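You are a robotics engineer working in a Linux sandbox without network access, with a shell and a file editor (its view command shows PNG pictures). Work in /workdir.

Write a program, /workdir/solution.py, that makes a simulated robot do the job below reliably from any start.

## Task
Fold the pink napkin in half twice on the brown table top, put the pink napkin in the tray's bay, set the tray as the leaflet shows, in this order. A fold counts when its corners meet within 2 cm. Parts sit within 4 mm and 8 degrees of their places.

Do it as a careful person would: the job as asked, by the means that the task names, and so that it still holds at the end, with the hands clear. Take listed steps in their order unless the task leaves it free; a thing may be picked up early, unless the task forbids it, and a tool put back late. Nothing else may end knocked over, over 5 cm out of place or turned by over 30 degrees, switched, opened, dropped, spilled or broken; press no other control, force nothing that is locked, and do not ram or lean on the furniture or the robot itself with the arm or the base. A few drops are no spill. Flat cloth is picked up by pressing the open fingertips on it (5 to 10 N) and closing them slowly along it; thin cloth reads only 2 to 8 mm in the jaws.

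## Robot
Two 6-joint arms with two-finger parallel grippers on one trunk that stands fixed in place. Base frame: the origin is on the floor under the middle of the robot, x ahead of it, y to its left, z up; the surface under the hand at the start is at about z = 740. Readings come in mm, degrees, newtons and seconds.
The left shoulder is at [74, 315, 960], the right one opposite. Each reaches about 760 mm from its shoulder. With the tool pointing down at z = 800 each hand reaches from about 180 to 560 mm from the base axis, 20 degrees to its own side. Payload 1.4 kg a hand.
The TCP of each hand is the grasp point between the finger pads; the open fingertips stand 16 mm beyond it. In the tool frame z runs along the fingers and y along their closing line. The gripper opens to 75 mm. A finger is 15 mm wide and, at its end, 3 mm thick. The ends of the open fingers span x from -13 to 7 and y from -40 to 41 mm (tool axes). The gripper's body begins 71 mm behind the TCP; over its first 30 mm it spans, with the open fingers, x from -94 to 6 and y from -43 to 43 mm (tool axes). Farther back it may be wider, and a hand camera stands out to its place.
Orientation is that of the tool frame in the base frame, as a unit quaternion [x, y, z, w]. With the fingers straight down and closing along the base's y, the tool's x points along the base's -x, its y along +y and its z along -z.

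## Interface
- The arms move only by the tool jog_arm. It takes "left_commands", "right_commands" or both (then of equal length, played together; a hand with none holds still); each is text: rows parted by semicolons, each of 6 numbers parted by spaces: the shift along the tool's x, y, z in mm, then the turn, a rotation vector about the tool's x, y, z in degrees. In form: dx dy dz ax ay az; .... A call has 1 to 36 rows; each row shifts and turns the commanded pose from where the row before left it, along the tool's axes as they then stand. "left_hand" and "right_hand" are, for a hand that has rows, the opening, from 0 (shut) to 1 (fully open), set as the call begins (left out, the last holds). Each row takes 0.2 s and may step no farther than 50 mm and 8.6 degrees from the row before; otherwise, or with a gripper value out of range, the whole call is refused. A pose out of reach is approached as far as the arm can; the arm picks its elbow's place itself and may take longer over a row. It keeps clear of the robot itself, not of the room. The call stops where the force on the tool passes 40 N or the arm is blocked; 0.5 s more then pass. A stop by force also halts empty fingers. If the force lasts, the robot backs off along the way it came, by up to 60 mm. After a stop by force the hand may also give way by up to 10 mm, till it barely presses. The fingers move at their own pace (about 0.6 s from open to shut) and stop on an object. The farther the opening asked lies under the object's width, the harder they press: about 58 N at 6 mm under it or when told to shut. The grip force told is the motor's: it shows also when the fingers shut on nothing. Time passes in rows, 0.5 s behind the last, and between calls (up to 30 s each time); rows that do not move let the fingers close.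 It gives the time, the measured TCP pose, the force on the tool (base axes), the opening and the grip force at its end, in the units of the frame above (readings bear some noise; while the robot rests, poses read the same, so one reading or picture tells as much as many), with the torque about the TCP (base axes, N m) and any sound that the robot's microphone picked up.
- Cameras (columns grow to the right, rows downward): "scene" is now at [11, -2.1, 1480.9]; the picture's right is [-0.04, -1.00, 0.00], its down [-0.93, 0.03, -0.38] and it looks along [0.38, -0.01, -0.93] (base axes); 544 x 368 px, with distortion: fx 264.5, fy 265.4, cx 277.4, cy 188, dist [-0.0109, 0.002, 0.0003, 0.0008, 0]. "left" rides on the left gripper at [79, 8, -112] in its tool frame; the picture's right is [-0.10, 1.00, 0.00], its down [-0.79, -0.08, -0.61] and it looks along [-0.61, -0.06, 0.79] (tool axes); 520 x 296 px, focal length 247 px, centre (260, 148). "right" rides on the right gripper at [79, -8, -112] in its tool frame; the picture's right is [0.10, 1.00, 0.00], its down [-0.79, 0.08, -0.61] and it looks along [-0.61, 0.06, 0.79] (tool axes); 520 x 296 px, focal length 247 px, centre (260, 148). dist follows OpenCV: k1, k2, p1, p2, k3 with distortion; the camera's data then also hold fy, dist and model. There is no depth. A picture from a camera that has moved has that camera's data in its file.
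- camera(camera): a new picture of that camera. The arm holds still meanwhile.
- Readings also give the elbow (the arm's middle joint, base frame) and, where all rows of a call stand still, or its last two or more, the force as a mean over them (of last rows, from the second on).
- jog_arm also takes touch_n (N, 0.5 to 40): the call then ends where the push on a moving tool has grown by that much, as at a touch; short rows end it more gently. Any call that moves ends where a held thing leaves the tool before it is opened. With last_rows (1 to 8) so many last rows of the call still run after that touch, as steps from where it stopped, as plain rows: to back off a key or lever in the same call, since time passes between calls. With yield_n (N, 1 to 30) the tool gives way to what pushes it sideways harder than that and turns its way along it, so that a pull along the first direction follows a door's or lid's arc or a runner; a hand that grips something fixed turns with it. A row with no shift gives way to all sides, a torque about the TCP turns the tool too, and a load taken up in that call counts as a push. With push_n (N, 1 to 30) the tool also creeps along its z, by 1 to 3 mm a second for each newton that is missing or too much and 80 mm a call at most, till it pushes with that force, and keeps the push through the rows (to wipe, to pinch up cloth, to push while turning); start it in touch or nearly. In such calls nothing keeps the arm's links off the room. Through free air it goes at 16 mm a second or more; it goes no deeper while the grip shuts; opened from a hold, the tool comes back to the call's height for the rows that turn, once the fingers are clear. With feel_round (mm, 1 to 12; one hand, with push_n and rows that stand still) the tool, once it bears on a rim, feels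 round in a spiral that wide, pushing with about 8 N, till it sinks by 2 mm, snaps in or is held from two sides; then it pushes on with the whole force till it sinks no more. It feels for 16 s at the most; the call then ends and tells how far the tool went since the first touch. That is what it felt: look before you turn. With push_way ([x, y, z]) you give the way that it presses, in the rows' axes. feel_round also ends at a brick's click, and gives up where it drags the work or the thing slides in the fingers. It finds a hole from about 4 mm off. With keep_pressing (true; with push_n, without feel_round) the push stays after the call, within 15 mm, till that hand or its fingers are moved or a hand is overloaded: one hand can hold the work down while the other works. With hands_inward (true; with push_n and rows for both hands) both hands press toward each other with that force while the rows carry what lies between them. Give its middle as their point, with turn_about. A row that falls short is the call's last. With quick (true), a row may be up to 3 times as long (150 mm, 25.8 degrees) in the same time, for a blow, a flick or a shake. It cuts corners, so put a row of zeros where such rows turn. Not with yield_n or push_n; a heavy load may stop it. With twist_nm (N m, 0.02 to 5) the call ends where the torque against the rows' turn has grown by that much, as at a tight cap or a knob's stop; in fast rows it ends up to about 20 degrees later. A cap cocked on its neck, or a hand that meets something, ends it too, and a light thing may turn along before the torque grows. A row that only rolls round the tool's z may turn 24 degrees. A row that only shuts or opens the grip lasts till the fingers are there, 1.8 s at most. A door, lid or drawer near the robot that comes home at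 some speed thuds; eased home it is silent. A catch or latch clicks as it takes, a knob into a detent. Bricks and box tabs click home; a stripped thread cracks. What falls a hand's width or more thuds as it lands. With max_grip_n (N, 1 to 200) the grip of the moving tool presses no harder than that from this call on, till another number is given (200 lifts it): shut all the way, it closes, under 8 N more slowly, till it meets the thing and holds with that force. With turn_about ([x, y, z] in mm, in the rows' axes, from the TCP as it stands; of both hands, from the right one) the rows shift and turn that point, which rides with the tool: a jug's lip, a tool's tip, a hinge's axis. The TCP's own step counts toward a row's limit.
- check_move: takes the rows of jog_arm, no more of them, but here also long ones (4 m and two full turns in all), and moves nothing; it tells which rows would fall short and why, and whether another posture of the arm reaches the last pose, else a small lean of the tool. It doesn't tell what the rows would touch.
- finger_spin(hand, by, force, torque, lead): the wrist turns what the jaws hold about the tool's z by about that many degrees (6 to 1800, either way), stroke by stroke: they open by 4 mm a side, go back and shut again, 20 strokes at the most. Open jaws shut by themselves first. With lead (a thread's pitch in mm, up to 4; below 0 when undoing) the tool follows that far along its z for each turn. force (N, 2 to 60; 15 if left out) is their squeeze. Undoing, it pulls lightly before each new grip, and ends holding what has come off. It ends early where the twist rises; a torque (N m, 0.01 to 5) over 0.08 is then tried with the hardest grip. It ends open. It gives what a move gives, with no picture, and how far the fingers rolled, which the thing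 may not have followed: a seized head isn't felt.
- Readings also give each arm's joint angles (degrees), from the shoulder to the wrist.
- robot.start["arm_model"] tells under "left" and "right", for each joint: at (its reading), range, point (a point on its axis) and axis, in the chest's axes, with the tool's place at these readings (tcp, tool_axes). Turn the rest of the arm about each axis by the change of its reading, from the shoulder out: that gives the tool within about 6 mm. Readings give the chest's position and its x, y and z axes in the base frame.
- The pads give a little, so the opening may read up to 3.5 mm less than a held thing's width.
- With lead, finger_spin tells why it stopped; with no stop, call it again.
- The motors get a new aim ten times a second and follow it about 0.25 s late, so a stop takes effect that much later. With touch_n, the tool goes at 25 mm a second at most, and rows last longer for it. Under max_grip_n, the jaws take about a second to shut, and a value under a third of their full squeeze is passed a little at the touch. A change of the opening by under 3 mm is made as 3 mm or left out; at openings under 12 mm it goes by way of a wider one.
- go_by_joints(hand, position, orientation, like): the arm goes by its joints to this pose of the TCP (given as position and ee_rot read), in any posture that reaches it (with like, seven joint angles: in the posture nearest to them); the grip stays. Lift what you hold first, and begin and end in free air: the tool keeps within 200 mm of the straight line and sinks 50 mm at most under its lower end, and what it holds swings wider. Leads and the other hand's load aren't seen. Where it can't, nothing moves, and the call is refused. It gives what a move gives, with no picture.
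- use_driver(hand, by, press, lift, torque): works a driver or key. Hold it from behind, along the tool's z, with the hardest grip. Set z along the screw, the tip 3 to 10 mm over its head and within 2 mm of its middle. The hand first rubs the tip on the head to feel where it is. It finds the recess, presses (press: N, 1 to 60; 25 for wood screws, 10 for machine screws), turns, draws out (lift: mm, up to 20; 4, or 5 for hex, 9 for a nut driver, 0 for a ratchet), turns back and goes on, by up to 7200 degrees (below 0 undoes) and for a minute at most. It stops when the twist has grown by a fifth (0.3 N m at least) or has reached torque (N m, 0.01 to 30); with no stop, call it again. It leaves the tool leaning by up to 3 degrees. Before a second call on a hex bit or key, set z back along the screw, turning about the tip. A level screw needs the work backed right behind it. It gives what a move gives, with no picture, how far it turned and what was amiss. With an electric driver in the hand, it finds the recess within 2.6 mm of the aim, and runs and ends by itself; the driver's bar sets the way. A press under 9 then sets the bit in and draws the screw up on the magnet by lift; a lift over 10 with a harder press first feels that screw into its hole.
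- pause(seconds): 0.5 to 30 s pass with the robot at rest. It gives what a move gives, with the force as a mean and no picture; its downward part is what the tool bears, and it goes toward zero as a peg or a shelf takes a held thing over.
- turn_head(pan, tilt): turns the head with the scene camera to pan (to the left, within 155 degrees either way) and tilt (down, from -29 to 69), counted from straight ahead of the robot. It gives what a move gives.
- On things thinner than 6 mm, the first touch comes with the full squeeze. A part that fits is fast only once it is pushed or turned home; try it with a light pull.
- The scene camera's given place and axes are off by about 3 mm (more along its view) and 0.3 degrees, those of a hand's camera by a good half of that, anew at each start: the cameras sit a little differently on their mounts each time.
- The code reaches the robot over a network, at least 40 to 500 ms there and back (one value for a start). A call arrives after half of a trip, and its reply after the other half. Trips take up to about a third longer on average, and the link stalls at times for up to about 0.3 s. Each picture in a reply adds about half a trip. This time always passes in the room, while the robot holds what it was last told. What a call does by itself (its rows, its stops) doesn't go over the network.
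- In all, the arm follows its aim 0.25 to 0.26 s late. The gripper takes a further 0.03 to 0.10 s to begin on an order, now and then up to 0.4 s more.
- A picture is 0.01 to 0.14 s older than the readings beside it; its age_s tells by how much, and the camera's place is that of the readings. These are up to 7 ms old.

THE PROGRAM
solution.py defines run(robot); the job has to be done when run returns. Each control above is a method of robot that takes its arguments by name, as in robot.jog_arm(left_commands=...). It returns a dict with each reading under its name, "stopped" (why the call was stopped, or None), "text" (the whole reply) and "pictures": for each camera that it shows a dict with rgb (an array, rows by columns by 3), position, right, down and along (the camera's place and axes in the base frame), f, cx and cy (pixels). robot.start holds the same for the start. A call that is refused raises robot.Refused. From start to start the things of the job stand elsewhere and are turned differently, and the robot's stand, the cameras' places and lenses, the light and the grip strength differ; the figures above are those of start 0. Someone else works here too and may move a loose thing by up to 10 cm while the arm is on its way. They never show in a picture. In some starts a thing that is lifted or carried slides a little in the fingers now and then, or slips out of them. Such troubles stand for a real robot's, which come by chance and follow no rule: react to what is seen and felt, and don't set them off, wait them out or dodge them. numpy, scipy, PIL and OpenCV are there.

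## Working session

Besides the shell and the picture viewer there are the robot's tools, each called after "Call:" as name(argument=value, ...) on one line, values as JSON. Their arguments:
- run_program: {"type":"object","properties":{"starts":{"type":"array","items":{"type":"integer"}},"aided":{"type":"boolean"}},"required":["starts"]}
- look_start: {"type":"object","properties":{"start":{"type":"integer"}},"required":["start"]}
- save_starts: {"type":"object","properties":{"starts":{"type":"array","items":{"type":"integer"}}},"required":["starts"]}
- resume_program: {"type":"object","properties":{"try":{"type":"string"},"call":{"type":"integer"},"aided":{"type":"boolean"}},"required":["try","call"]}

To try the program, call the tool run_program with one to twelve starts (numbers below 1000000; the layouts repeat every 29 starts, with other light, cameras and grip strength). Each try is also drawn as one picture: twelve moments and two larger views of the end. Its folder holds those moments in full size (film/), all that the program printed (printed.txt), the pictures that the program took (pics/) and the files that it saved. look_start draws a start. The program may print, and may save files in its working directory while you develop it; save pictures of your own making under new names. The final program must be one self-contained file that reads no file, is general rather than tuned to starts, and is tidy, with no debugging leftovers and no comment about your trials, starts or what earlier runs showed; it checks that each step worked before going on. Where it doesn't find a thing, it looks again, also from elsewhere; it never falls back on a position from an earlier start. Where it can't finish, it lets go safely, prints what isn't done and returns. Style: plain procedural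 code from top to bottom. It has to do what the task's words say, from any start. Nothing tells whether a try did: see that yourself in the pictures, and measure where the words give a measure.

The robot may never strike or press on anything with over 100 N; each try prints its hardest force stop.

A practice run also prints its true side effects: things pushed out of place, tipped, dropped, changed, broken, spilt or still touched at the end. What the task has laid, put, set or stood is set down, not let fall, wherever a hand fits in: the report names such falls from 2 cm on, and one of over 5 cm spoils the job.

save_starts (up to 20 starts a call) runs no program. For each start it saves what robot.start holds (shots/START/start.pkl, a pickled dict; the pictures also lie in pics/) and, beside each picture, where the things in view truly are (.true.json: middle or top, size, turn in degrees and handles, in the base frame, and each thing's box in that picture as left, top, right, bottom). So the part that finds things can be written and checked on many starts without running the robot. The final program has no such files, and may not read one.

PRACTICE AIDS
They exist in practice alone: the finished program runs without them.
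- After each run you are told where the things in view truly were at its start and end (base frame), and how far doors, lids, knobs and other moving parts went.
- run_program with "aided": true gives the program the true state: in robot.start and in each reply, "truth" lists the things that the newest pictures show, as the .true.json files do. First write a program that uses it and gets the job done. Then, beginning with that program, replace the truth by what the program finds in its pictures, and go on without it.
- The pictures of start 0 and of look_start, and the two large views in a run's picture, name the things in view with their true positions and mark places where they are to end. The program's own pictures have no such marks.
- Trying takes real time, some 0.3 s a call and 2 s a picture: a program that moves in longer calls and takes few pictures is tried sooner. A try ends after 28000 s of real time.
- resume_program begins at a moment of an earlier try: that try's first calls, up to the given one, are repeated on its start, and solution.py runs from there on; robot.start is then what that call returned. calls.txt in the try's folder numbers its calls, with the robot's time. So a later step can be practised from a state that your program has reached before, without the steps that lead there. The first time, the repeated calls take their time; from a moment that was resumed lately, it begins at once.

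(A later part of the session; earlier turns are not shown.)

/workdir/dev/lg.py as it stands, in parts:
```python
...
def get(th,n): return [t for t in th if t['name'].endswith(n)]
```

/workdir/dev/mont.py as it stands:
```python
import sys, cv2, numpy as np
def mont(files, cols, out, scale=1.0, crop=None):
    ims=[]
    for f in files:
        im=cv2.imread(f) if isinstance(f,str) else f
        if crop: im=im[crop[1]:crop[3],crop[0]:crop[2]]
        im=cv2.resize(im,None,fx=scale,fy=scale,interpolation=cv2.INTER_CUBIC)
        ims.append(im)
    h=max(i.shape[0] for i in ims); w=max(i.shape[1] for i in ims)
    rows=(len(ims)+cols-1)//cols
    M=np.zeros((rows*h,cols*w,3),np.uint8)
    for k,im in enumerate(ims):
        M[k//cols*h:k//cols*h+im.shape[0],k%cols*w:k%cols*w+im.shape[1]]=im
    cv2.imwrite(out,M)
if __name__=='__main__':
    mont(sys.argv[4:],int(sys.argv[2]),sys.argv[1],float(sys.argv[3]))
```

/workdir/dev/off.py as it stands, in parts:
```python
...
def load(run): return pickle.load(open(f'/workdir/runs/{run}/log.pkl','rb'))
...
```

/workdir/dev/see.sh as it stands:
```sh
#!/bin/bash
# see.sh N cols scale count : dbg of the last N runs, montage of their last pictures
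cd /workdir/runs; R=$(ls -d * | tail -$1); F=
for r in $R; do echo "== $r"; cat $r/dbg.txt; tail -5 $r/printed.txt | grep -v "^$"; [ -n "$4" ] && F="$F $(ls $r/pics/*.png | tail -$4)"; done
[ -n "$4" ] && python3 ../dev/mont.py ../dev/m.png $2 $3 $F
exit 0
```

```bash
cd /workdir/dev; cat src/34_find.py src/40_napkin.py; cat x10h.py x15.py; cat devwrap.py off.py
```

```text
# ---------------------------------------------------------------- table, leaflet and tray

def cells(low, high, size):
    """The middles of a grid on the table, indexed by x and y."""
    x, y = np.meshgrid(*(np.arange(a, b + 0.01, size) for a, b in zip(low, high)), indexing='ij')
    return np.dstack([x, y, np.full_like(x, TABLE)])


def match_shape(view, image, height, shape, yaws):
    """The level pose at which the image is highest within a shape and lowest around it."""
    grid, patch = cells((100, -750), (1060, 750), 4), cells((-280, -280), (280, 280), 4)
    photo = sample(image, project(view, grid + height * UP), float(np.median(image)))
    found = []
    for yaw in yaws:
        inside, outside = shape(*np.moveaxis(carried(turn(Z, -yaw), patch)[..., :2], -1, 0))
        score = cv2.filter2D(photo, -1, inside / inside.sum() - outside / outside.sum())
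        score = score[40:-40, 40:-100]
        found.append((score.max(), yaw, grid[40:-40, 40:-100].reshape(-1, 3)[score.argmax()]))
    score, yaw, point = max(found, key=lambda entry: entry[0])
    return shift(point) @ turn(Z, yaw), score


def leaflet_shape(x, y):
    """The white foot of the leaflet, whose frame lies in the middle of its front edge."""
    inside = (x > 0) & (x < 70) & (abs(y) < 205) & ((x < 20) | (abs(y) > 170))
    return inside, ((x < 0) & (x > -20) & (abs(y) < 210)) | ((x > 0) & (x < 70) & (abs(abs(y) - 255) < 25))


def tray_shape(x, y):
    beyond = np.maximum(abs(x) - TRAY_HALF[0], abs(y) - TRAY_HALF[1])
    hole = np.any([np.hypot(x - HOLE_X, y - at) < radius for at, radius in HOLES.values()], 0)
    return (beyond < 0) & ((beyond > -30) | (x > RAIL_FRONT)) & ~hole, ((beyond > 8) & (beyond < 32)) | hole


def rail_edges():
    """Points on the edges of the rail's top in the tray's frame, and the way into the wood."""
    around, across, along = level(np.arange(0, 360, 7.5)), np.linspace(-125, 125, 50), np.linspace(70, 135, 16)
    edges = [([HOLE_X, at, 0] + radius * around, around) for at, radius in HOLES.values()]
    edges += [(np.c_[0 * across + x, across, 0 * across], [way, 0, 0])
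              for x, way in ((RAIL_FRONT, 1), (TRAY_HALF[0], -1))]
    edges += [(np.c_[along, 0 * along + side * TRAY_HALF[1], 0 * along], [0, -side, 0]) for side in (1, -1)]
    return (np.vstack([points for points, _ in edges]) + RAIL_TOP * UP,
            np.vstack([np.broadcast_to(way, points.shape) for points, way in edges]))


def picture_normals(view, points, ways, tangents):
    """Unit vectors in the picture across an edge, toward the side that ways points to."""
    pixels = project(view, points)
    across = unit(project(view, points + 0.3 * tangents) - pixels)[..., ::-1] * [1, -1]
    return across * np.sign((across * (project(view, points + 0.3 * ways) - pixels)).sum(-1, keepdims=True))


def fit_tray(view, pose, blocked=None):
    """Refine the tray's pose by the edges of its rail. Also gives how many edge points agree."""
    points, ways = rail_edges()
    image = cv2.GaussianBlur(100 * np.log(view.rgb[..., :2].mean(-1) + 10), (0, 0), 0.7)
    spread, change = np.array([8, 8, 3, 0.7, 0.7, 3]), np.zeros(6)
    pivot = shift([HOLE_X, 0, RAIL_TOP])
    scale = view.focal[0] / norm(place_of(pose @ pivot) - place_of(view.pose))

    def moved(step):
        return pose @ pivot @ step_pose(step) @ inv(pivot)

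    for reach in np.maximum(np.array([10, 7, 4, 2.5, 1.5]) * scale, 1.5):
        now = moved(change)
        spots, inward = carried(now, points), ways @ now[:3, :3].T
        normals = picture_normals(view, spots, inward, np.cross(inward, UP))
        found, steep = find_edges(view, image, project(view, spots), normals, reach, blocked)
        good = steep > 2.5

        def misses(step):
            return ((project(view, carried(moved(step), points)) - found) * normals).sum(1)[good]

        change = least_squares(lambda step: soften(np.r_[misses(step), step / spread], reach / 5, 6), change).x
    return moved(change), int((abs(misses(change)) < 0.6).sum())


def levelled(pose):
    return shift([*place_of(pose)[:2], TABLE]) @ turn(Z, heading(pose[:3, 0]))


def find_fittings(view):
    """Table, leaflet and tray in a picture of the head camera."""
    red, blue, bright = np.moveaxis(tints(view), -1, 0)
    grid = cells((150, -400), (450, 400), 4)
    warmth = np.median(np.minimum(sample(red, project(view, grid)), 0.25), 1)
    WORLD.table_front = grid[2 + (warmth[4:] - warmth[:-4]).argmax(), 0, 0]
    WORLD.leaflet, white = match_shape(view, bright - 2 * abs(red), 0, leaflet_shape, range(-24, 25, 3))
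    yellow = np.maximum(red / 2 - blue, np.median((red / 2 - blue)[80:180, 140:400]))
    tray, oak = match_shape(view, yellow + 0.1 * bright, 24, tray_shape, range(-24, 25, 3))
    tray, agree = fit_tray(view, tray)
    WORLD.tray = levelled(tray)
    dbg('fittings', WORLD.table_front, 'leaf', pose_step(WORLD.leaflet)[[0, 1, 5]], '%.2f' % white, 'tray', pose_step(WORLD.tray)[[0, 1, 5]], '%.2f' % oak, agree)  # DEV
    return agree > 100


# ---------------------------------------------------------------- the napkin

def corners_of(outline):
    """Near left, near right, far right and far left corner of an oblong outline."""
    yaw = (cv2.minAreaRect(outline[:, :2].astype(np.float32))[2] + 45) % 90 - 45
    return outline[(outline @ level(yaw + np.array([135, -135, -45, 45])).T).argmax(0)]


def tip_pose(point, yaw, pitch):
    """The tool pose whose fingertips touch down at this point."""
    pose = tool_pose(point, yaw, pitch)
    lean = (UP @ pose[..., :3, :3])[..., :1]
    return pose @ shift(np.array([1.5, 0, 0]) - FINGERTIP + np.clip(lean / 0.1, -1, 1) * [7.5, 0, 0])


def leaning(pose, toward, angle):
    """The pose with the hand leant over toward a level direction, about its fingertips."""
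    tip = place_of(pose @ shift(FINGERTIP))
    return shift(tip) @ step_pose(np.r_[0, 0, 0, np.cross(UP, toward) * angle]) @ shift(-tip) @ pose


def press_down(grips, force):
    """From just above these poses, press the fingertips down without tilting the hands."""
    follow({hand: line(tool(hand), raised(grip, 8), count=4) for hand, grip in grips.items()})
    follow({hand: line(raised(grip, 8), raised(grip, -2), count=4) for hand, grip in grips.items()}, free=False)
    for hand in grips:
        ARM[hand].push = -force * UP
    follow({hand: [raised(grip, -2)] for hand, grip in grips.items()}, free=False)


def lift_off(hands, height=22):
    for hand in hands:
        ARM[hand].push = np.zeros(3)
    follow({hand: line(tool(hand), raised(tool(hand), height), count=5) for hand in hands}, free=False)
    for hand in hands:
        renew_aim(hand)


def pinch(grips, force=7):
    """Pinch up the cloth under the open hands."""
    press_down(grips, force)
    dbg('pressed', [(pose_step(inv(g) @ tool(h))[:5], ARM[h].force) for h, g in grips.items()])  # DEV
    jog({hand: np.zeros((14, 6)) for hand in grips}, push_n=force, **{hand + '_hand': 0.0 for hand in grips})
    dbg('closed', [(pose_step(inv(g) @ tool(h))[:5], ARM[h].width, ARM[h].squeeze) for h, g in grips.items()])  # DEV


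def fold_poses(grip, hang, toward, advance, lean):
    """Pinch, lift till both halves hang, lay them down with the crease leading, and draw off."""
    end = shift(advance * toward + 7 * UP) @ grip
    return np.array([grip,
                     leaning(raised(grip, hang + 15), toward, lean / 2),
                     leaning(shift((hang + 8) * UP - (hang + 25) * toward) @ end, toward, lean),
                     leaning(end, toward, lean),
                     leaning(shift(30 * toward + 3 * UP) @ end, toward, lean),
                     leaning(shift(35 * toward + 45 * UP) @ end, toward, lean / 2)])


def axes_of(corners):
    """The napkin's middle, and its extent away from the robot and to the left."""
    return corners.mean(0), [-0.5, -0.5, 0.5, 0.5] @ corners, [0.5, -0.5, -0.5, 0.5] @ corners


def plan_fold(corners, opening, landing_x):
    """The best way for the two hands to fold near and far edge together."""
    middle, ahead, aside = axes_of(corners)
    hang, toward, plans = (norm(ahead) - opening) / 2, -unit(ahead), []
    wide = norm(aside) > 240
    holds = product((INSET,), (INSET,), (0, 10, 20), (0, 10, 20)) if wide else ((INSET, INSET2, p, p) for p in (20, 25, 30, 35))
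    for (*insets, left, right), x, lean in product(holds, range(-120, 61, 30), (30, 15)):
        advance = middle[0] - (landing_x + x) + norm(ahead) / 4 - opening / 2
        keys = {hand: fold_poses(tip_pose(middle + side * (aside / 2 - inset * unit(aside)), heading(ahead) - 90 * side, pitch), hang, toward, advance, lean)
                for (hand, side), inset, pitch in zip(SIDE.items(), insets, (left, right))}
        landing = middle + np.array([(advance + reach) * toward + side * aside / 2 for side in (1, -1) for reach in (opening / 2, -hang - 10)])
        slack = min(leeway(hand, keys[hand]).min() for hand in SIDE)
        if slack > 3 and room_on_table(landing) > 0:
            cost = 0.3 * (left + right) + sum(insets) - 0.6 * lean + 0.15 * abs(x) - 1.5 * min(slack, 12)
            plans.append((cost, keys, np.r_[insets, left, right, x, lean, slack]))
    best = -99
    for cost, keys, info in sorted(plans, key=lambda plan: plan[0]):
        paths = {hand: np.concatenate([line(a, b, count=4) for a, b in zip(poses, poses[1:])]) for hand, poses in keys.items()}
        room = min(clearance(hand, paths[hand], 12, table=14, other=paths[OTHER[hand]]).min() for hand in SIDE)
        best = max(best, room)
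        if room > 7:
            dbg('fold plan', info, 'room', room)  # DEV
            return keys
    dbg('no plan', len(plans), best)  # DEV
    return None


def room_on_table(corners):
    """How far a patch with these corners keeps from the table's front edge and all that stands there."""
    shares = np.array([np.outer([u, 1 - u], [v, 1 - v]).ravel() for u, v in product(np.linspace(0, 1, 12), repeat=2)])
    points = shares @ corners + 8 * UP
    gaps = [points[:, 0] - WORLD.table_front + 12, gap_to_fittings(points)]
    return np.min(gaps + [gap_to_thing(thing, points) for thing in WORLD.things])


def touching(points, yaw, pitch):
    """Poses of the shut hand whose lowest corner touches these points."""
    poses = tip_pose(points, yaw, pitch)
    return raised(poses, points[..., 2:] - carried(poses, finger_points(0, 1))[..., 2].min(-1, keepdims=True))


def plan_turn(corners, goal):
    """Ways for two fingertips to slide the strip to the goal, till it points away from the robot."""
    middle, _, aside = axes_of(corners)
    shares, plans = np.linspace(0, 1, 33), []
    postures = list(product((20, 55, 90), (0, 15, 30, 45)))
    for way in (1, -1):
        angles = heading(aside) + shares * (90 + 94 * way - heading(aside))
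        options = {}
        for hand, side in SIDE.items():
            points = middle + np.outer(shares, goal - middle) + 120 * side * level(angles)
            ends = np.array([(a, b) for a, b in product(postures, repeat=2) if abs(a[0] - b[0]) < 40])
            yaw, pitch = np.moveaxis(ends[:, :1] + shares[:, None] * (ends[:, 1:] - ends[:, :1]), -1, 0)
            paths = touching(points + np.zeros(yaw.shape + (3,)), -side * yaw, pitch)
            paths = paths[leeway(hand, paths).min(1) > 6]
            room = clearance(hand, paths[:, ::4], 0, table=30, other=parking_pose(OTHER[hand])).min(1)
            options[hand] = [(min(r, 25), path, body_points(hand, path[::4], 0)) for r, path in zip(room, paths) if r > 7]
        for left, right in product(options['left'][::2], options['right'][::2]):
            room = min(left[0], right[0], gap_between(left[2], right[2]).min())
            plans.append((room + 3 * (left[1][:, 2, 2].mean() + right[1][:, 2, 2].mean()) * -1, room, way, {'left': left[1], 'right': right[1]}))
    _, room, way, paths = max(plans, key=lambda plan: plan[0], default=(0, -99, 0, None))
    dbg('turn plan', len(plans), room, way)  # DEV
    return paths if room > 7 else None

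def C(): return np.array(TRUTH['napkin']['own_corners'])
def seen():
    K=corners_of(on_plane(*(lambda v:(v,napkin_edge(v)))(look('scene')),TABLE+2));K[:,2]=TABLE+1;return K
def approach(G,w):
    for h,g in G.items():
        open_to(h,w)
        if not travel(h,raised(g,28),within=1.5): raise GiveUp('no way')
def rel(tag):
    c=C()
    if norm(c[0]-c[1])<150: return dbg(tag,'rel',(c[1:]-c[0]).astype(int).tolist(),'top',TRUTH['napkin']['top_z']-740,'max',norm(c[:,None]-c[None],axis=-1).max(),[ARM[h].width for h in SIDE])
    c=C();dbg(tag,'left',(c[3]-c[0]).astype(int),'right',(c[2]-c[1]).astype(int),'near far',norm(c[[0,3]]-c[[1,2]],axis=1).astype(int),'top',TRUTH['napkin']['top_z']-740,[ARM[h].width for h in SIDE])
def fold(K,w,x,force=7):
    K=plan_fold(K,w,x)
    if K is None: raise GiveUp("no plan")
    G={h:k[0] for h,k in K.items()};approach(G,w);pinch(G,force);del DBG[-2:];rel('pinched');lift_off(G,12)
    for h in G: look(h)
    out=OUT*unit(place_of(G['left']-G['right']));K={h:shift(SIDE[h]*out)@k for h,k in K.items()}
    follow({h:np.concatenate([line(tool(h),k[1],count=14),line(k[1],k[2],count=10)]) for h,k in K.items()});rel('hang')
    follow({h:line(k[2],k[3],count=24) for h,k in K.items()});rel('laid')
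    jog({h:np.zeros((3,6)) for h in G},**{h+'_hand':16/JAWS for h in G})
    follow({h:np.concatenate([line(k[3],k[4],count=6),line(k[4],k[5],count=4)]) for h,k in K.items()});rel('free')
    for h in G: park(h)
def rel4(tag):
    c=C();dbg(tag,'c0',c[0],'rel',(c[1:]-c[0]).astype(int).tolist(),'top',TRUTH['napkin']['top_z']-740,'max',norm(c[:,None]-c[None],axis=-1).max(),ARM['right'].width)
def body(robot):
    restore();h='right';K=seen();m,ahead,aside=axes_of(K);dbg(K);rel4('before');a=unit(ahead);mid=(K[0]+K[1])/2;mid[2]=TABLE+1
    if MODE==1: g=tip_pose(mid+(W/2-8)*a,heading(a)+90,15);open_to(h,W)
    if MODE==3: g=tip_pose(mid+14*a,heading(a),15);open_to(h,W)
    if MODE==2: g=leaning(tip_pose(mid+8*a,heading(a)+90,15),-a,45);open_to(h,W);g=raised(g,741.5-carried(g,finger_points(W,1))[:,2].min() if carried(g,finger_points(W,1))[:,2].min()<carried(g,finger_points(W,-1))[:,2].min() else 741.5-carried(g,finger_points(W,-1))[:,2].min())
    if MODE==2:
        g=shift(18*a)@g;pre=shift(-30*a)@g
        if not travel(h,raised(pre,28),within=2): raise GiveUp('way')
        glide(h,raised(pre,6),8,within=1);glide(h,pre,4,free=False);glide(h,g,4,free=False);look(h);open_to(h,0,6)
    else:
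        if not travel(h,raised(g,28),within=2): raise GiveUp('way')
        look(h);pinch({h:g},8)
    rel4('pinched');lift_off([h],12);look(h)
    T=WORLD.tray;u=-T[:3,1];R=turn(Z,90);c=place_of(g@shift(FINGERTIP))
    def at(y,z,lean):
        p=carried(T,np.array([[-37,y,z]]))[0];q=tip_pose(p,heading(T[:3,0])+(0 if MODE!=3 else 90),15 if MODE!=3 else 0);return leaning(q,u,lean)
    ks=[tool(h),raised(g,175),at(85,185,0),at(50,160,15),at(-75,22,30)]
    dbg('leeway',leeway(h,np.array(ks)))
    follow({h:lines(ks[:3],14)});rel4('hang');look(h);follow({h:lines(ks[2:],8)});rel4('laid')
    open_to(h,20);glide(h,ks[-1]@shift([0,0,-45]),6);rel4('free');park(h);peek('right',carried(T,np.array([[-37,0,10]]))[0],0,10,0,240,20)

# ================= DEV
import pickle, time, copy, traceback
np.set_printoptions(precision=1,suppress=True,linewidth=170)
LOG=[];TRUTH={}
class Proxy:
    def __init__(s,r):
        s.r=r;s.start=r.start;s.Refused=r.Refused;s.n=0;s.note('start',{},dict(r.start))
    def note(s,name,kw,r):
        r={k:v for k,v in r.items()}
        if 'clock' in r: s.last=r
        for t in r.get('truth') or []:
            k=t['name'].split()[-1];c=t.get('centre',t.get('top'))
            if k=='flute':
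                ks=[q for q in ('flute','flute2') if q in TRUTH]
                d=[norm(np.subtract(TRUTH[q]['centre'],c)) for q in ks]
                k=ks[int(np.argmin(d))] if d and (min(d)<60 or len(d)==2) else ('flute2' if d else 'flute')
            TRUTH[k]=t
        LOG.append((name,kw,r,copy.deepcopy(ARM)))
    def __getattr__(s,name):
        def f(**kw):
            s.n+=1
            try: r=getattr(s.r,name)(**kw)
            except s.Refused as e:
                LOG.append((name,kw,{'refused':str(e)},None));dbg('REFUSED',name,str(e)[:150]);raise
            s.note(name,kw,r)
            if r.get('stopped'): dbg('STOPPED',r['stopped'],{k:v for k,v in kw.items() if 'comm' not in k})
            return r
        return f
DBG=[]
def dbg(*a):
    DBG.append('#%d t%.0f '%(WORLD.robot.n,WORLD.robot.last['clock'])+' '.join(('%.1f'%x if isinstance(x,float) else str(x)) for x in a))
def checkpoint(tag):
    w={k:v for k,v in vars(WORLD).items() if k!='robot'}
    pickle.dump((WORLD.robot.n,ARM,w,TRUTH),open('ck_%s.pkl'%tag,'wb'));dbg('CHECKPOINT',tag)
def truth_world():
    WORLD.things=[]
    for k,t in TRUTH.items():
        kind=k.rstrip('2');c=np.array(t.get('centre',t.get('top')))
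        if kind in PROFILE:
            WORLD.things.append(Record(kind=kind,pose=shift(c)@turn(Z,t['yaw'])@turn(Y,t['tilt'])@shift([0,0,-height_of(kind)/2])))
        if kind=='tray': WORLD.tray=shift([*c[:2],TABLE])@turn(Z,t['yaw']+90)
        if kind=='leaflet': WORLD.leaflet=shift([*c[:2],TABLE])@turn(Z,t['yaw']+90)@shift([-96,0,0])
_run=globals().get('run')
def run(robot):
    WORLD.robot=Proxy(robot)
    try: (globals().get('body') or _run)(WORLD.robot)
    except Exception: print(traceback.format_exc()[-900:])
    finally:
        pickle.dump(LOG,open('log.pkl','wb'));open('dbg.txt','w').write('\n'.join(DBG)+'\n')
LAYOUT={(603,378):0,(278,215):1,(583,229):2,(562,297):3,(503,307):4,(424,164):5,(528,261):6,(493,328):7,(749,272):8,(621,155):9,(356,279):10,(326,409):11,(502,239):12,(342,347):13,(661,153):14,(300,249):15,(758,259):16,(437,183):17,(525,255):18,(363,192):19,(657,259):20,(432,391):21,(733,363):22,(296,235):23,(618,318):24,(591,390):25,(444,197):26,(335,436):27,(672,304):28}
def layout():
    c=TRUTH['bottle']['centre'][:2];return LAYOUT[min(LAYOUT,key=lambda k:norm(np.subtract(k,c)))]
def nap(tag=''):
    t=TRUTH['napkin'];c=np.array(t['own_corners']);dbg(tag,'NAP',c.astype(int).tolist(),'top',t['top_z'],'open',t['lies_open']);return c
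def prologue(robot,survey=True):
    start_arms(robot.start)
    rise_from_start()
    take_readings(robot.turn_head(pan=0,tilt=60))
    v=look('scene');truth_world();find_fittings(v)
    outline=on_plane(v,napkin_edge(v),TABLE+1.5)
    calibrate('left',outline)
    ty=WORLD.tray[1,3];tx=WORLD.tray[0,3]
    for tg,p in (([tx-80,ty+680,780],-10),([tx+170,ty+680,780],0)):
        if survey: peek('left',np.array(tg),0,p,0,400)
    park('left')
    calibrate('right',outline)
    park('right')
    checkpoint('cal')
def restore():
    import base64
    st=WORLD.robot.start;cks=[pickle.loads(base64.b64decode(c)) for c in CK]
    n,arm,w,t=min(cks,key=lambda c:sum(norm(place_of(chain(h,c[1][h].joints)[-1])-st[h+'_position']) for h in SIDE) if 'left_position' in st else 0)
    for a in arm.values():
        if not hasattr(a,'push'): a.push=np.zeros(3)
    ARM.update(arm);vars(WORLD).update(w);TRUTH.update(t);WORLD.robot.n=n
def gaps(tag=''):
    T=nap(tag);d=norm(T[:,None,:2]-T[None,:,:2],axis=-1);dbg('GAPS',d[np.triu_indices(4,1)].round())
import sys; sys.path.insert(0,'/workdir/dev')
import lib as L, numpy as np, pickle, cv2, json, copy, time
from lib import *
from mont import mont
from lg import shot, get
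np.set_printoptions(precision=1,suppress=True,linewidth=170)
L.dbg=lambda *a: print(*[('%.1f'%x if isinstance(x,float) else x) for x in a])
class One:
    def __init__(s,r): s.r=r
    def camera(s,camera): return s.r
def load(run): return pickle.load(open(f'/workdir/runs/{run}/log.pkl','rb'))
def views(run,cam=None):
    o=[]
    for i,(name,kw,r,arm) in enumerate(load(run)):
        if name=='camera' and (cam is None or kw['camera']==cam):
            ARM.update(arm);WORLD.robot=One(r);v=look(kw['camera']);v.n=i;v.truth=r.get('truth');v.arm=arm;o.append(v)
    return o
def shotview(s,cam='scene'):
    d,th=shot(s);start_arms(d);WORLD.robot=One(d);return look(cam),th
def bgr(v,k=1): return cv2.resize(v.rgb[...,::-1].astype(np.uint8),None,fx=k,fy=k,interpolation=cv2.INTER_CUBIC)
def dots(im,px,k=1,c=(0,255,0),r=1):
    for p in np.reshape(px,(-1,2)):
        if abs(p).max()<5000: cv2.circle(im,tuple(((p+.5)*k-.5).round().astype(int).tolist()),r,c,-1)
    return im
def world_from_shot(s):
    "truth world of a saved start; hands parked"
    d,th=shot(s);start_arms(d)
    for h in SIDE: ARM[h].joints=joints_for(h,parking_pose(h))
    WORLD.things=[];nap=None
    for t in th:
        kind=t['name'].split()[-1];c=np.array(t.get('centre',t.get('top')))
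        if kind in PROFILE: WORLD.things.append(Record(kind=kind,pose=shift(c)@turn(Z,t['yaw'])@turn(Y,t['tilt'])@shift([0,0,-height_of(kind)/2])))
        if kind=='tray': WORLD.tray=shift([*c[:2],TABLE])@turn(Z,t['yaw']+90)
        if kind=='napkin': nap=np.array(t['own_corners'])
    lf=[t for t in th if t['name']=='leaflet']
    WORLD.leaflet=shift([*lf[0]['centre'][:2],TABLE])@turn(Z,lf[0]['yaw']+90)@shift([-96,0,0]) if lf else shift([nap[:,0].max()+25,nap[:,1].mean(),TABLE])
    WORLD.table_front=WORLD.tray[0,3]-180
    return nap
```

Call:
resume_program(try="037_start21", call=115, aided=true)

```text
start 21: the program ran to its end; ended at 280 s after 4 calls; force stops 0; side effects: none; picture: runs/041_start21/film.png
truly, at the start (base frame, mm): pink napkin middle [533.0, -9.0, 740.0], its own corners [[370.0, 162.0, 741.0], [365.0, -162.0, 741.0], [687.0, -172.0, 743.0], [693.0, 150.0, 741.0]], 100% lying open; brown table top top [690.0, 0.0, 740.0], turned -90.0 degrees; tray's bay top [465.0, -325.0, 748.0], turned -90.0 degrees; toasting flute middle [594.0, 264.0, 799.0], turned -78.0 degrees; copper bottle sleeve middle [510.0, 268.0, 762.0], turned -69.0 degrees; slim vase middle [505.0, 510.0, 782.0], turned -66.0 degrees; toasting flute middle [742.0, 350.0, 799.0], turned -63.0 degrees; small sparkling wine bottle middle [432.0, 391.0, 832.0], turned 82.0 degrees; silk rose middle [397.0, 270.0, 749.0], turned -180.0 degrees; rose block middle [510.0, 385.0, 761.0], turned -90.0 degrees; oak toast tray middle [500.0, -325.0, 754.0], turned -90.0 degrees
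truly, at the end (base frame, mm): pink napkin middle [396.0, 69.0, 745.0], its own corners [[492.0, 6.0, 741.0], [472.0, 0.0, 742.0], [468.0, -6.0, 741.0], [480.0, -6.0, 742.0]], 28% lying open; brown table top top [690.0, 0.0, 740.0], turned -90.0 degrees; toasting flute middle [594.0, 264.0, 799.0], turned -78.0 degrees; copper bottle sleeve middle [510.0, 268.0, 762.0], turned -69.0 degrees; slim vase middle [505.0, 510.0, 782.0], turned -66.0 degrees; toasting flute middle [742.0, 350.0, 799.0], turned -63.0 degrees; small sparkling wine bottle middle [432.0, 391.0, 832.0], turned 82.0 degrees; silk rose middle [397.0, 270.0, 749.0], turned -180.0 degrees; rose block middle [510.0, 385.0, 761.0], turned -90.0 degrees
Traceback (most recent call last):
  File "solution.py", line 906, in run
    try: (globals().get('body') or _run)(WORLD.robot)
         ~~~~~~~~~~~~~~~~~~~~~~~~~~~~~~~^^^^^^^^^^^^^
  File "solution.py", line 973, in body
    if not travel(h,raised(g,28),within=2): raise GiveUp('way')
                                            ^^^^^^^^^^^^^^^^^^^
<run_path>.GiveUp: way
```

```bash
cd /workdir/dev; ./see.sh 1 3 1 6
```

```text
== 041_start21
#116 t274 [[320.4 133.5 741. ]
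 [328.3 -23.  741. ]
 [493.5   5.4 741. ]
 [488.8 147.5 741. ]]
#116 t274 before c0 [492.   6. 741.] rel [[-20, -6, 1], [-24, -12, 0], [-12, -12, 1]] top 28.0 max 26.8 16.4
#118 t279 SHORT ["right hand out of reach, approached as far as the arm can: row 6 (row 6: the arm would meet the robot's body; short by 36.0 mm and 8.0 degrees)"]
  File "solution.py", line 973, in body
    if not travel(h,raised(g,28),within=2): raise GiveUp('way')
                                            ^^^^^^^^^^^^^^^^^^^
<run_path>.GiveUp: way
```

View /workdir/dev/m.png

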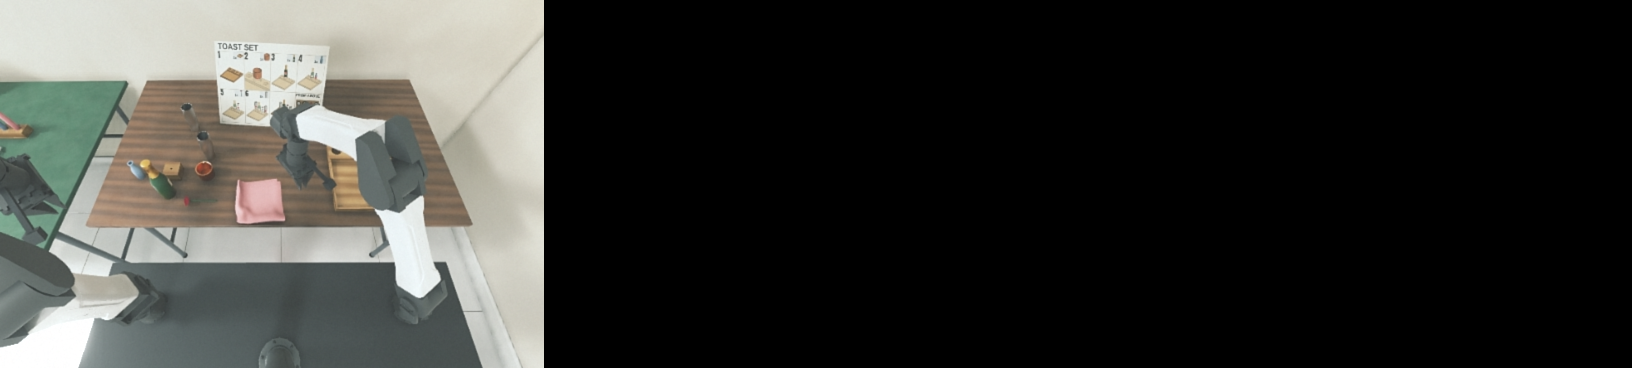

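```bash
cd /workdir/runs; for r in 032* 033* 034* 035* 036* 037* 038* 039* 040*; do echo "== $r"; cut -c1-190 $r/dbg.txt | grep -v "^ \["; done; cat ../dev/x11.py ../dev/x12.py ../dev/x13.py ../dev/x14.py
```

```text
== 032_start20
#67 t152 turn plan 840 25 -1
#91 t206 goal [459.5  46.9 741. ] turned [[624, -27, 741], [303, -30, 741], [296, -29, 743], [617, -29, 742]]
#91 t206 turned left [-7 -2  1] right [-7  1  2] near far [321 321] top 16.0 [0.0, 0.0]
#91 t206 CHECKPOINT turned
#92 t206 fold plan [10.  10.  25.  25.  60.  15.  13.2] room 19.8
#102 t237 pinched left [-32 -16   0] right [-5  0  2] near far [313 285] top 21.0 [2.3, 1.8]
#108 t247 hang rel [[-117, 49, 0], [-22, -76, 3], [-8, -61, 8]] top 167.0 max 157.0 [2.2, 1.8]
#109 t253 laid rel [[-132, 0, -1], [-44, -107, 0], [-42, -110, 0]] top 62.0 max 142.1 [2.3, 1.8]
#111 t262 free rel [[-136, -28, -1], [-52, -130, 0], [-50, -132, 0]] top 32.0 max 141.2 [16.3, 15.8]
#115 t275 CHECKPOINT fold2
== 033_start21
#71 t152 turn plan 692 25.0 -1
#87 t198 goal [511.4  -8.2 741. ] turned [[685, -83, 741], [364, -81, 741], [355, -79, 744], [676, -86, 742]]
#87 t198 turned left [-9 -3  1] right [-9  2  3] near far [321 321] top 16.0 [0.0, 0.0]
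#87 t198 CHECKPOINT turned
#88 t198 fold plan [10.  10.  20.  20.   0.  30.  33.3] room 9.0
#99 t229 pinched left [-20  -8   0] right [-5 -3  2] near far [281 266] top 21.0 [4.0, 6.3]
#101 t231 REFUSED go_by_joints it found no way there; nothing moved
#102 t231 REFUSED go_by_joints it found no way there; nothing moved
#105 t238 hang rel [[-5, 12, 3], [-18, 3, 5], [6, -2, 29]] top 174.0 max 34.3 [1.8, 2.5]
#106 t244 laid rel [[-7, 15, 0], [-12, 4, -1], [-23, -5, 0]] top 33.0 max 25.6 [1.8, 2.5]
#108 t248 free rel [[-7, 15, 0], [-12, 4, -1], [-22, -5, 0]] top 25.0 max 25.0 [15.8, 15.5]
#112 t261 CHECKPOINT fold2
== 034_start20
#92 t206 fold plan [10.  20.  30.  30.  60.  15.  19.1] room 19.8
#104 t240 pinched left [-14  -8   1] right [  9 -11   1] near far [284 261] top 36.0 [2.4, 2.8]
#110 t250 hang rel [[-119, 60, 0], [-7, -95, 20], [-10, -75, 11]] top 168.0 max 192.3 [1.7, 2.2]
#111 t255 laid rel [[-137, 20, -1], [-42, -121, 0], [-22, -106, 3]] top 54.0 max 170.6 [1.7, 2.2]
#113 t260 free rel [[-137, 19, 0], [-44, -124, 0], [-32, -119, 2]] top 37.0 max 173.4 [15.7, 16.2]
#117 t273 CHECKPOINT fold2
== 035_start21
#88 t198 fold plan [10.  20.  25.  25.   0.  30.  33.5] room 17.8
#102 t232 pinched left [-14  -3   0] right [-4 -5  2] near far [281 271] top 28.0 [5.5, 7.8]
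#104 t234 REFUSED go_by_joints it found no way there; nothing moved
#105 t234 REFUSED go_by_joints it found no way there; nothing moved
#108 t241 hang rel [[-61, 31, 0], [-2, -42, 11], [16, -35, 19]] top 173.0 max 103.2 [1.8, 7.0]
#109 t246 laid rel [[-82, 25, 0], [-87, -45, 0], [-28, -43, 0]] top 41.0 max 97.9 [1.8, 7.0]
#111 t251 free rel [[-84, 25, 0], [-89, -45, 0], [-43, -55, 0]] top 44.0 max 99.7 [15.8, 16.0]
#115 t265 CHECKPOINT fold2
== 036_start20
#92 t206 fold plan [10.  16.  25.  25.  60.  30.  33.6] room 12.3
#101 t236 pinched left [-13  -2   1] right [-2 -4  2] near far [267 256] top 32.0 [7.1, 3.0]
#103 t238 REFUSED go_by_joints it found no way there; nothing moved
#104 t238 REFUSED go_by_joints it found no way there; nothing moved
#107 t244 hang rel [[-23, -45, -5], [-24, -51, -7], [5, 2, 15]] top 171.0 max 64.3 [2.5, 2.9]
#108 t250 laid rel [[-7, -39, -1], [-15, -47, -1], [-6, -2, 2]] top 41.0 max 49.3 [2.5, 2.9]
#110 t259 free rel [[-8, -39, -1], [-14, -48, -1], [-14, -9, 3]] top 44.0 max 50.0 [16.6, 15.8]
#114 t272 CHECKPOINT fold2
== 037_start21
#88 t198 fold plan [10.  16.  25.  25.   0.  30.  35.5] room 17.8
#102 t232 pinched left [-9 -2  1] right [-2 -4  3] near far [260 253] top 32.0 [2.7, 2.4]
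#104 t234 REFUSED go_by_joints it found no way there; nothing moved
#108 t242 hang rel [[-9, -9, 5], [-15, -9, 4], [5, -8, 12]] top 163.0 max 21.6 [2.7, 2.3]
#109 t247 laid rel [[-20, -10, 0], [-25, -14, 0], [-16, -14, 1]] top 40.0 max 28.7 [2.7, 2.4]
#111 t252 free rel [[-19, -13, 0], [-22, -17, 0], [-12, -16, 1]] top 24.0 max 27.8 [15.7, 16.4]
#115 t265 CHECKPOINT fold2
== 038_start20
#42 t88 fold plan [11.  11.   0.   0.   0.  30.  22.6] room 17.5
#58 t126 shift [-96.6 170.3   8. ] -1.8
#58 t126 leeway [np.float64(30.24646686390463), np.float64(25.24898427557079)]
#59 t132 hang left [24 -8  4] right [ 6 -8  6] near far [323 323] top 180.0 [2.2, 2.2]
#60 t137 laid left [11 -7  0] right [ 31 -17  -3] near far [309 318] top 41.0 [2.2, 2.2]
#62 t146 free left [11 -7  0] right [ 30 -16  -3] near far [308 317] top 27.0 [16.1, 16.2]
#66 t162 CHECKPOINT fold1
#66 t162 [[ -3.4 429.3   1. ]
== 039_start21
#42 t83 fold plan [11.  11.   0.   0.   0.  30.  24.3] room 17.5
#60 t123 shift [-103.9  170.6    8. ] 1.0
#60 t123 leeway [np.float64(30.520526845531123), np.float64(24.00067257947127)]
#61 t129 hang left [ 27 -10   3] right [  8 -10   7] near far [322 322] top 180.0 [2.1, 1.8]
#62 t134 laid left [ 8 -8  0] right [ 33 -14   2] near far [306 311] top 45.0 [2.1, 1.8]
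#64 t139 free left [ 7 -7  0] right [ 31 -13   0] near far [306 311] top 29.0 [16.1, 15.8]
#68 t152 CHECKPOINT fold1
#68 t152 [[  9.9 424.3   1. ]
== 040_start20
#79 t180 grasp 1.6 52.9
#80 t180 leeway -22.7 room -99.0
#82 t186 mid c0 [454. 152. 741.] rel [[-47, -188, 78], [-3, -151, 126], [11, -8, 0]] top 127.0 max 208.9 1.6
#83 t188 SHORT ['right hand out of reach, approached as far as the arm can: row 6 (row 6: joint 4 at its end (1 is at the shoulder); short by 10.0 mm and 3.0 degrees)']
#84 t189 laid c0 [454. 152. 741.] rel [[-6, -110, 90], [-4, -89, 106], [11, -8, 0]] top 108.0 max 142.3 1.6
#87 t192 SHORT ['right hand out of reach, approached as far as the arm can: row 5 (row 5: joint 4 at its end (1 is at the shoulder); short by 5.0 mm and 1.0 degrees)']
#88 t193 free c0 [454. 152. 741.] rel [[-21, -66, 14], [-24, -42, 1], [12, -8, 0]] top 24.0 max 70.7 15.6
#90 t199 CHECKPOINT fold2
def steer(K,goal):
    P=plan_turn(K,goal)
    approach({h:p[0] for h,p in P.items()},0);press_down({h:p[0] for h,p in P.items()},PRESS)
    follow({h:raised(p,-2) for h,p in P.items()},free=False);lift_off(list(P))
    for h in P: park(h)
    dbg('goal',goal,'turned',C().astype(int).tolist());rel('turned')
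def body(robot):
    restore();park('right');park('left');WORLD.table_front=WORLD.tray[0,3]-175
    K=seen();m,ahead,aside=axes_of(K)
    steer(K,np.array([WORLD.table_front+180,m[1],m[2]]));checkpoint('turned')
    fold(seen(),W,WORLD.table_front+130,FORCE);checkpoint('fold2');peek('right',C().mean(0)-[80,0,0],0,0,0,260,20)
def body(robot):
    restore()
    fold(seen(),W,WORLD.table_front+130,FORCE);checkpoint('fold2');peek('right',C().mean(0)-[80,0,0],0,0,0,260,20)
def fold1(K0,w,x):
    K=plan_fold(K0,w,x)
    if K is None: raise GiveUp("no plan")
    G={h:k[0] for h,k in K.items()};approach(G,w);pinch(G,7);del DBG[-2:];lift_off(G,12)
    out=2*unit(place_of(G['left']-G['right']));K={h:shift(SIDE[h]*out)@k for h,k in K.items()}
    tip=lambda p:place_of(p@shift(FINGERTIP))
    T=WORLD.tray;e=carried(inv(T),tip(K['right'][3])[None])[0]
    dyaw=heading(T[:3,1])-heading(out);c=tip(K['right'][3])
    M=shift(c+T[:3,1]*(132-8-OVER+11-e[1])+T[:3,0]*(-128-e[0]))@turn(Z,dyaw)@shift(-c);dbg('shift',e,dyaw)
    for h,k in K.items():
        k[1]=raised(k[1],15);k[2:]=M@k[2:];k[2]=raised(k[2],18)
        if h=='right': k[3:]=raised(k[3:],21)
    dbg('leeway',[leeway(h,k).min() for h,k in K.items()])
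    follow({h:np.concatenate([line(tool(h),k[1],count=14),line(k[1],k[2],count=10)]) for h,k in K.items()});rel('hang')
    follow({h:line(k[2],k[3],count=24) for h,k in K.items()});rel('laid')
    jog({h:np.zeros((3,6)) for h in G},**{h+'_hand':16/JAWS for h in G})
    follow({h:np.concatenate([line(k[3],k[4],count=6),line(k[4],k[5],count=4)]) for h,k in K.items()});rel('free')
    for h in G: park(h)
def body(robot):
    restore();WORLD.table_front=WORLD.tray[0,3]-175
    fold1(seen(),50,WORLD.tray[0,3]-45);checkpoint('fold1');dbg(carried(inv(WORLD.tray),C()));look('scene')
    peek('right',carried(WORLD.tray,np.array([[-45,105,20]]))[0],45,40,0,250,20)
def rel4(tag):
    c=C();dbg(tag,'c0',c[0],'rel',(c[1:]-c[0]).astype(int).tolist(),'top',TRUTH['napkin']['top_z']-740,'max',norm(c[:,None]-c[None],axis=-1).max(),ARM['right'].width)
def flip_pose(tip,u,lean,pitch):
    g=tool_pose(tip,heading(u)-90,pitch)@shift(-FINGERTIP);return leaning(g,u,lean)
def body(robot):
    restore();h='right';c=C();K=seen();T=WORLD.tray;u=unit((K[0]+K[3]-K[1]-K[2])*[1,1,0]);w=np.cross(u,UP)
    e=carried(inv(T),c[2:3])[0];tip=carried(T,np.array([[e[0]-INS,min(e[1]+DEEP,121),22]]))[0]
    g=flip_pose(tip,u,-50,PITCH);open_to(h,30)
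    pre=shift(-22*u)@g
    if not travel(h,raised(pre,35),within=2): raise GiveUp('way')
    glide(h,pre,8,within=1);glide(h,g,5,free=False);look(h)
    open_to(h,0,6);dbg('grasp',ARM[h].width,ARM[h].squeeze);look(h)
    left=(c[0]+c[3])/2;end=left-INS*w-DEEP*u+EXTRA*u;end[2]=TABLE+12
    t=np.linspace(0,1,41)[1:];sh=(1-np.cos(np.pi*t))/2*0.5+0.5*t
    pts=tip+np.outer(sh,end-tip)+np.outer(np.sin(np.pi*t)**0.9*HIGH,UP)
    path=np.array([flip_pose(p,u,-50+(50+LEAN)*min(1,k*1.15),PITCH) for p,k in zip(pts,t)]);dbg('leeway',leeway(h,path).min(),'room',clearance(h,path,2,table=10).min())
    follow({h:path[:22]});look('scene');rel4('mid');follow({h:path[22:]});rel4('laid');look('scene')
    open_to(h,16);glide(h,path[-1]@shift([0,0,-35]),6);rel4('free');park(h);checkpoint('fold2');look('scene');peek('right',C().mean(0)-80*u-80*w,0,10,0,240,20)
```

```bash
cd /workdir/dev; cat > t.py <<'E'
from off import *
import glob,re
for f in sorted(glob.glob('../runs/*/log.pkl')):
    run=f.split('/')[2]
    try: lg=load(run)
    except Exception as e: continue
    for e in lg:
        r=e[2]
        t=r.get('text','')
        for l in t.split('\n'):
            if 'would meet' in l:
                h=l.split()[0]
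                print(run,e[0],l[:10],re.findall(r'\((.*)',l)[0][:110],r.get(h+'_position'),r.get(h+'_joint angles'))
E
python3 t.py | cut -c1-260 | tail -20; cat lg.py | head -40
```

```text
013_start18 jog_arm left hand  row 6: the arm would meet the robot's body; short by 4.0 mm and 0.0 degrees) [314.0, 112.5, 765.9] [41.3, 20.2, 0.0, 138.3, -0.5, 108.4, 37.1]
017_start2 jog_arm left hand  row 1: the arm would meet the other arm; short by 14.0 mm and 1.0 degrees) [361.8, 71.3, 761.1] [56.1, 37.6, 0.0, 130.8, -18.6, 125.9, -45.6]
018_start23 jog_arm left hand  row 1: the arm would meet the other arm; short by 29.0 mm and 1.0 degrees) [331.6, 40.1, 805.6] [62.6, 30.1, 0.0, 123.8, 2.8, 127.8, -33.5]
020_start23 jog_arm left hand  row 12: the arm would meet the robot's body; short by 18.0 mm and 5.0 degrees) [247.5, 209.4, 909.2] [53.7, -15.5, 0.0, 140.6, 43.4, 129.3, 13.1]
031_start20 jog_arm left hand  row 31: the arm would meet the robot's body; short by 5.0 mm and 2.0 degrees) [256.6, 58.3, 758.6] [47.6, 36.3, 0.0, 111.3, 34.9, 92.3, 34.0]
041_start21 jog_arm right hand row 6: the arm would meet the robot's body; short by 36.0 mm and 8.0 degrees) [203.5, 11.9, 806.9] [60.7, 40.9, 0.0, 91.7, 54.5, 77.3, -12.2]
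import sys; sys.path.insert(0,'/workdir/dev')
import pickle, numpy as np, cv2
from kin import *
from mont import mont
np.set_printoptions(precision=2,suppress=True,linewidth=170)
def views(run):
    L=pickle.load(open(f'/workdir/runs/{run}/log.pkl','rb'));o=[]
    for name,kw,r,last in L:
        if name=='camera': o.append((kw['camera'],r['pictures'][kw['camera']],last,r.get('truth')))
    return o
def axes(c): return np.array([c['right'],c['down'],c['along']]).T
def proj(c,P):
    p=(np.asarray(P,float)-c['position'])@axes(c);x=p[...,0]/p[...,2];y=p[...,1]/p[...,2]
    if 'dist' in c:
        k1,k2,p1,p2,k3=c['dist'];r=x*x+y*y;g=1+k1*r+k2*r*r+k3*r**3
        x,y=x*g+2*p1*x*y+p2*(r+2*x*x),y*g+p1*(r+2*y*y)+2*p2*x*y
    return np.stack([x*c['f']+c['cx'],y*c.get('fy',c['f'])+c['cy']],-1)
def ortho(c,x0,x1,y0,y1,z,s=1):
    X,Y=np.meshgrid(np.arange(x1,x0,-s),np.arange(y1,y0,-s),indexing='ij')
    uv=proj(c,np.stack([X,Y,X*0+z],-1)).astype(np.float32)
    return cv2.remap(np.ascontiguousarray(c['rgb'][...,::-1]),uv[...,0],uv[...,1],cv2.INTER_CUBIC)
import json
def shot(s):
    d=pickle.load(open(f'/workdir/shots/{s}/start.pkl','rb'));th={}
    for c in ['scene','left','right']:
        for t in json.load(open(f'/workdir/shots/{s}/pics/000_{c}.true.json'))['things']:
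            th[(t['name'],tuple(t.get('centre',t.get('top'))))]=t
    return d,list(th.values())
def get(th,n): return [t for t in th if t['name'].endswith(n)]
```

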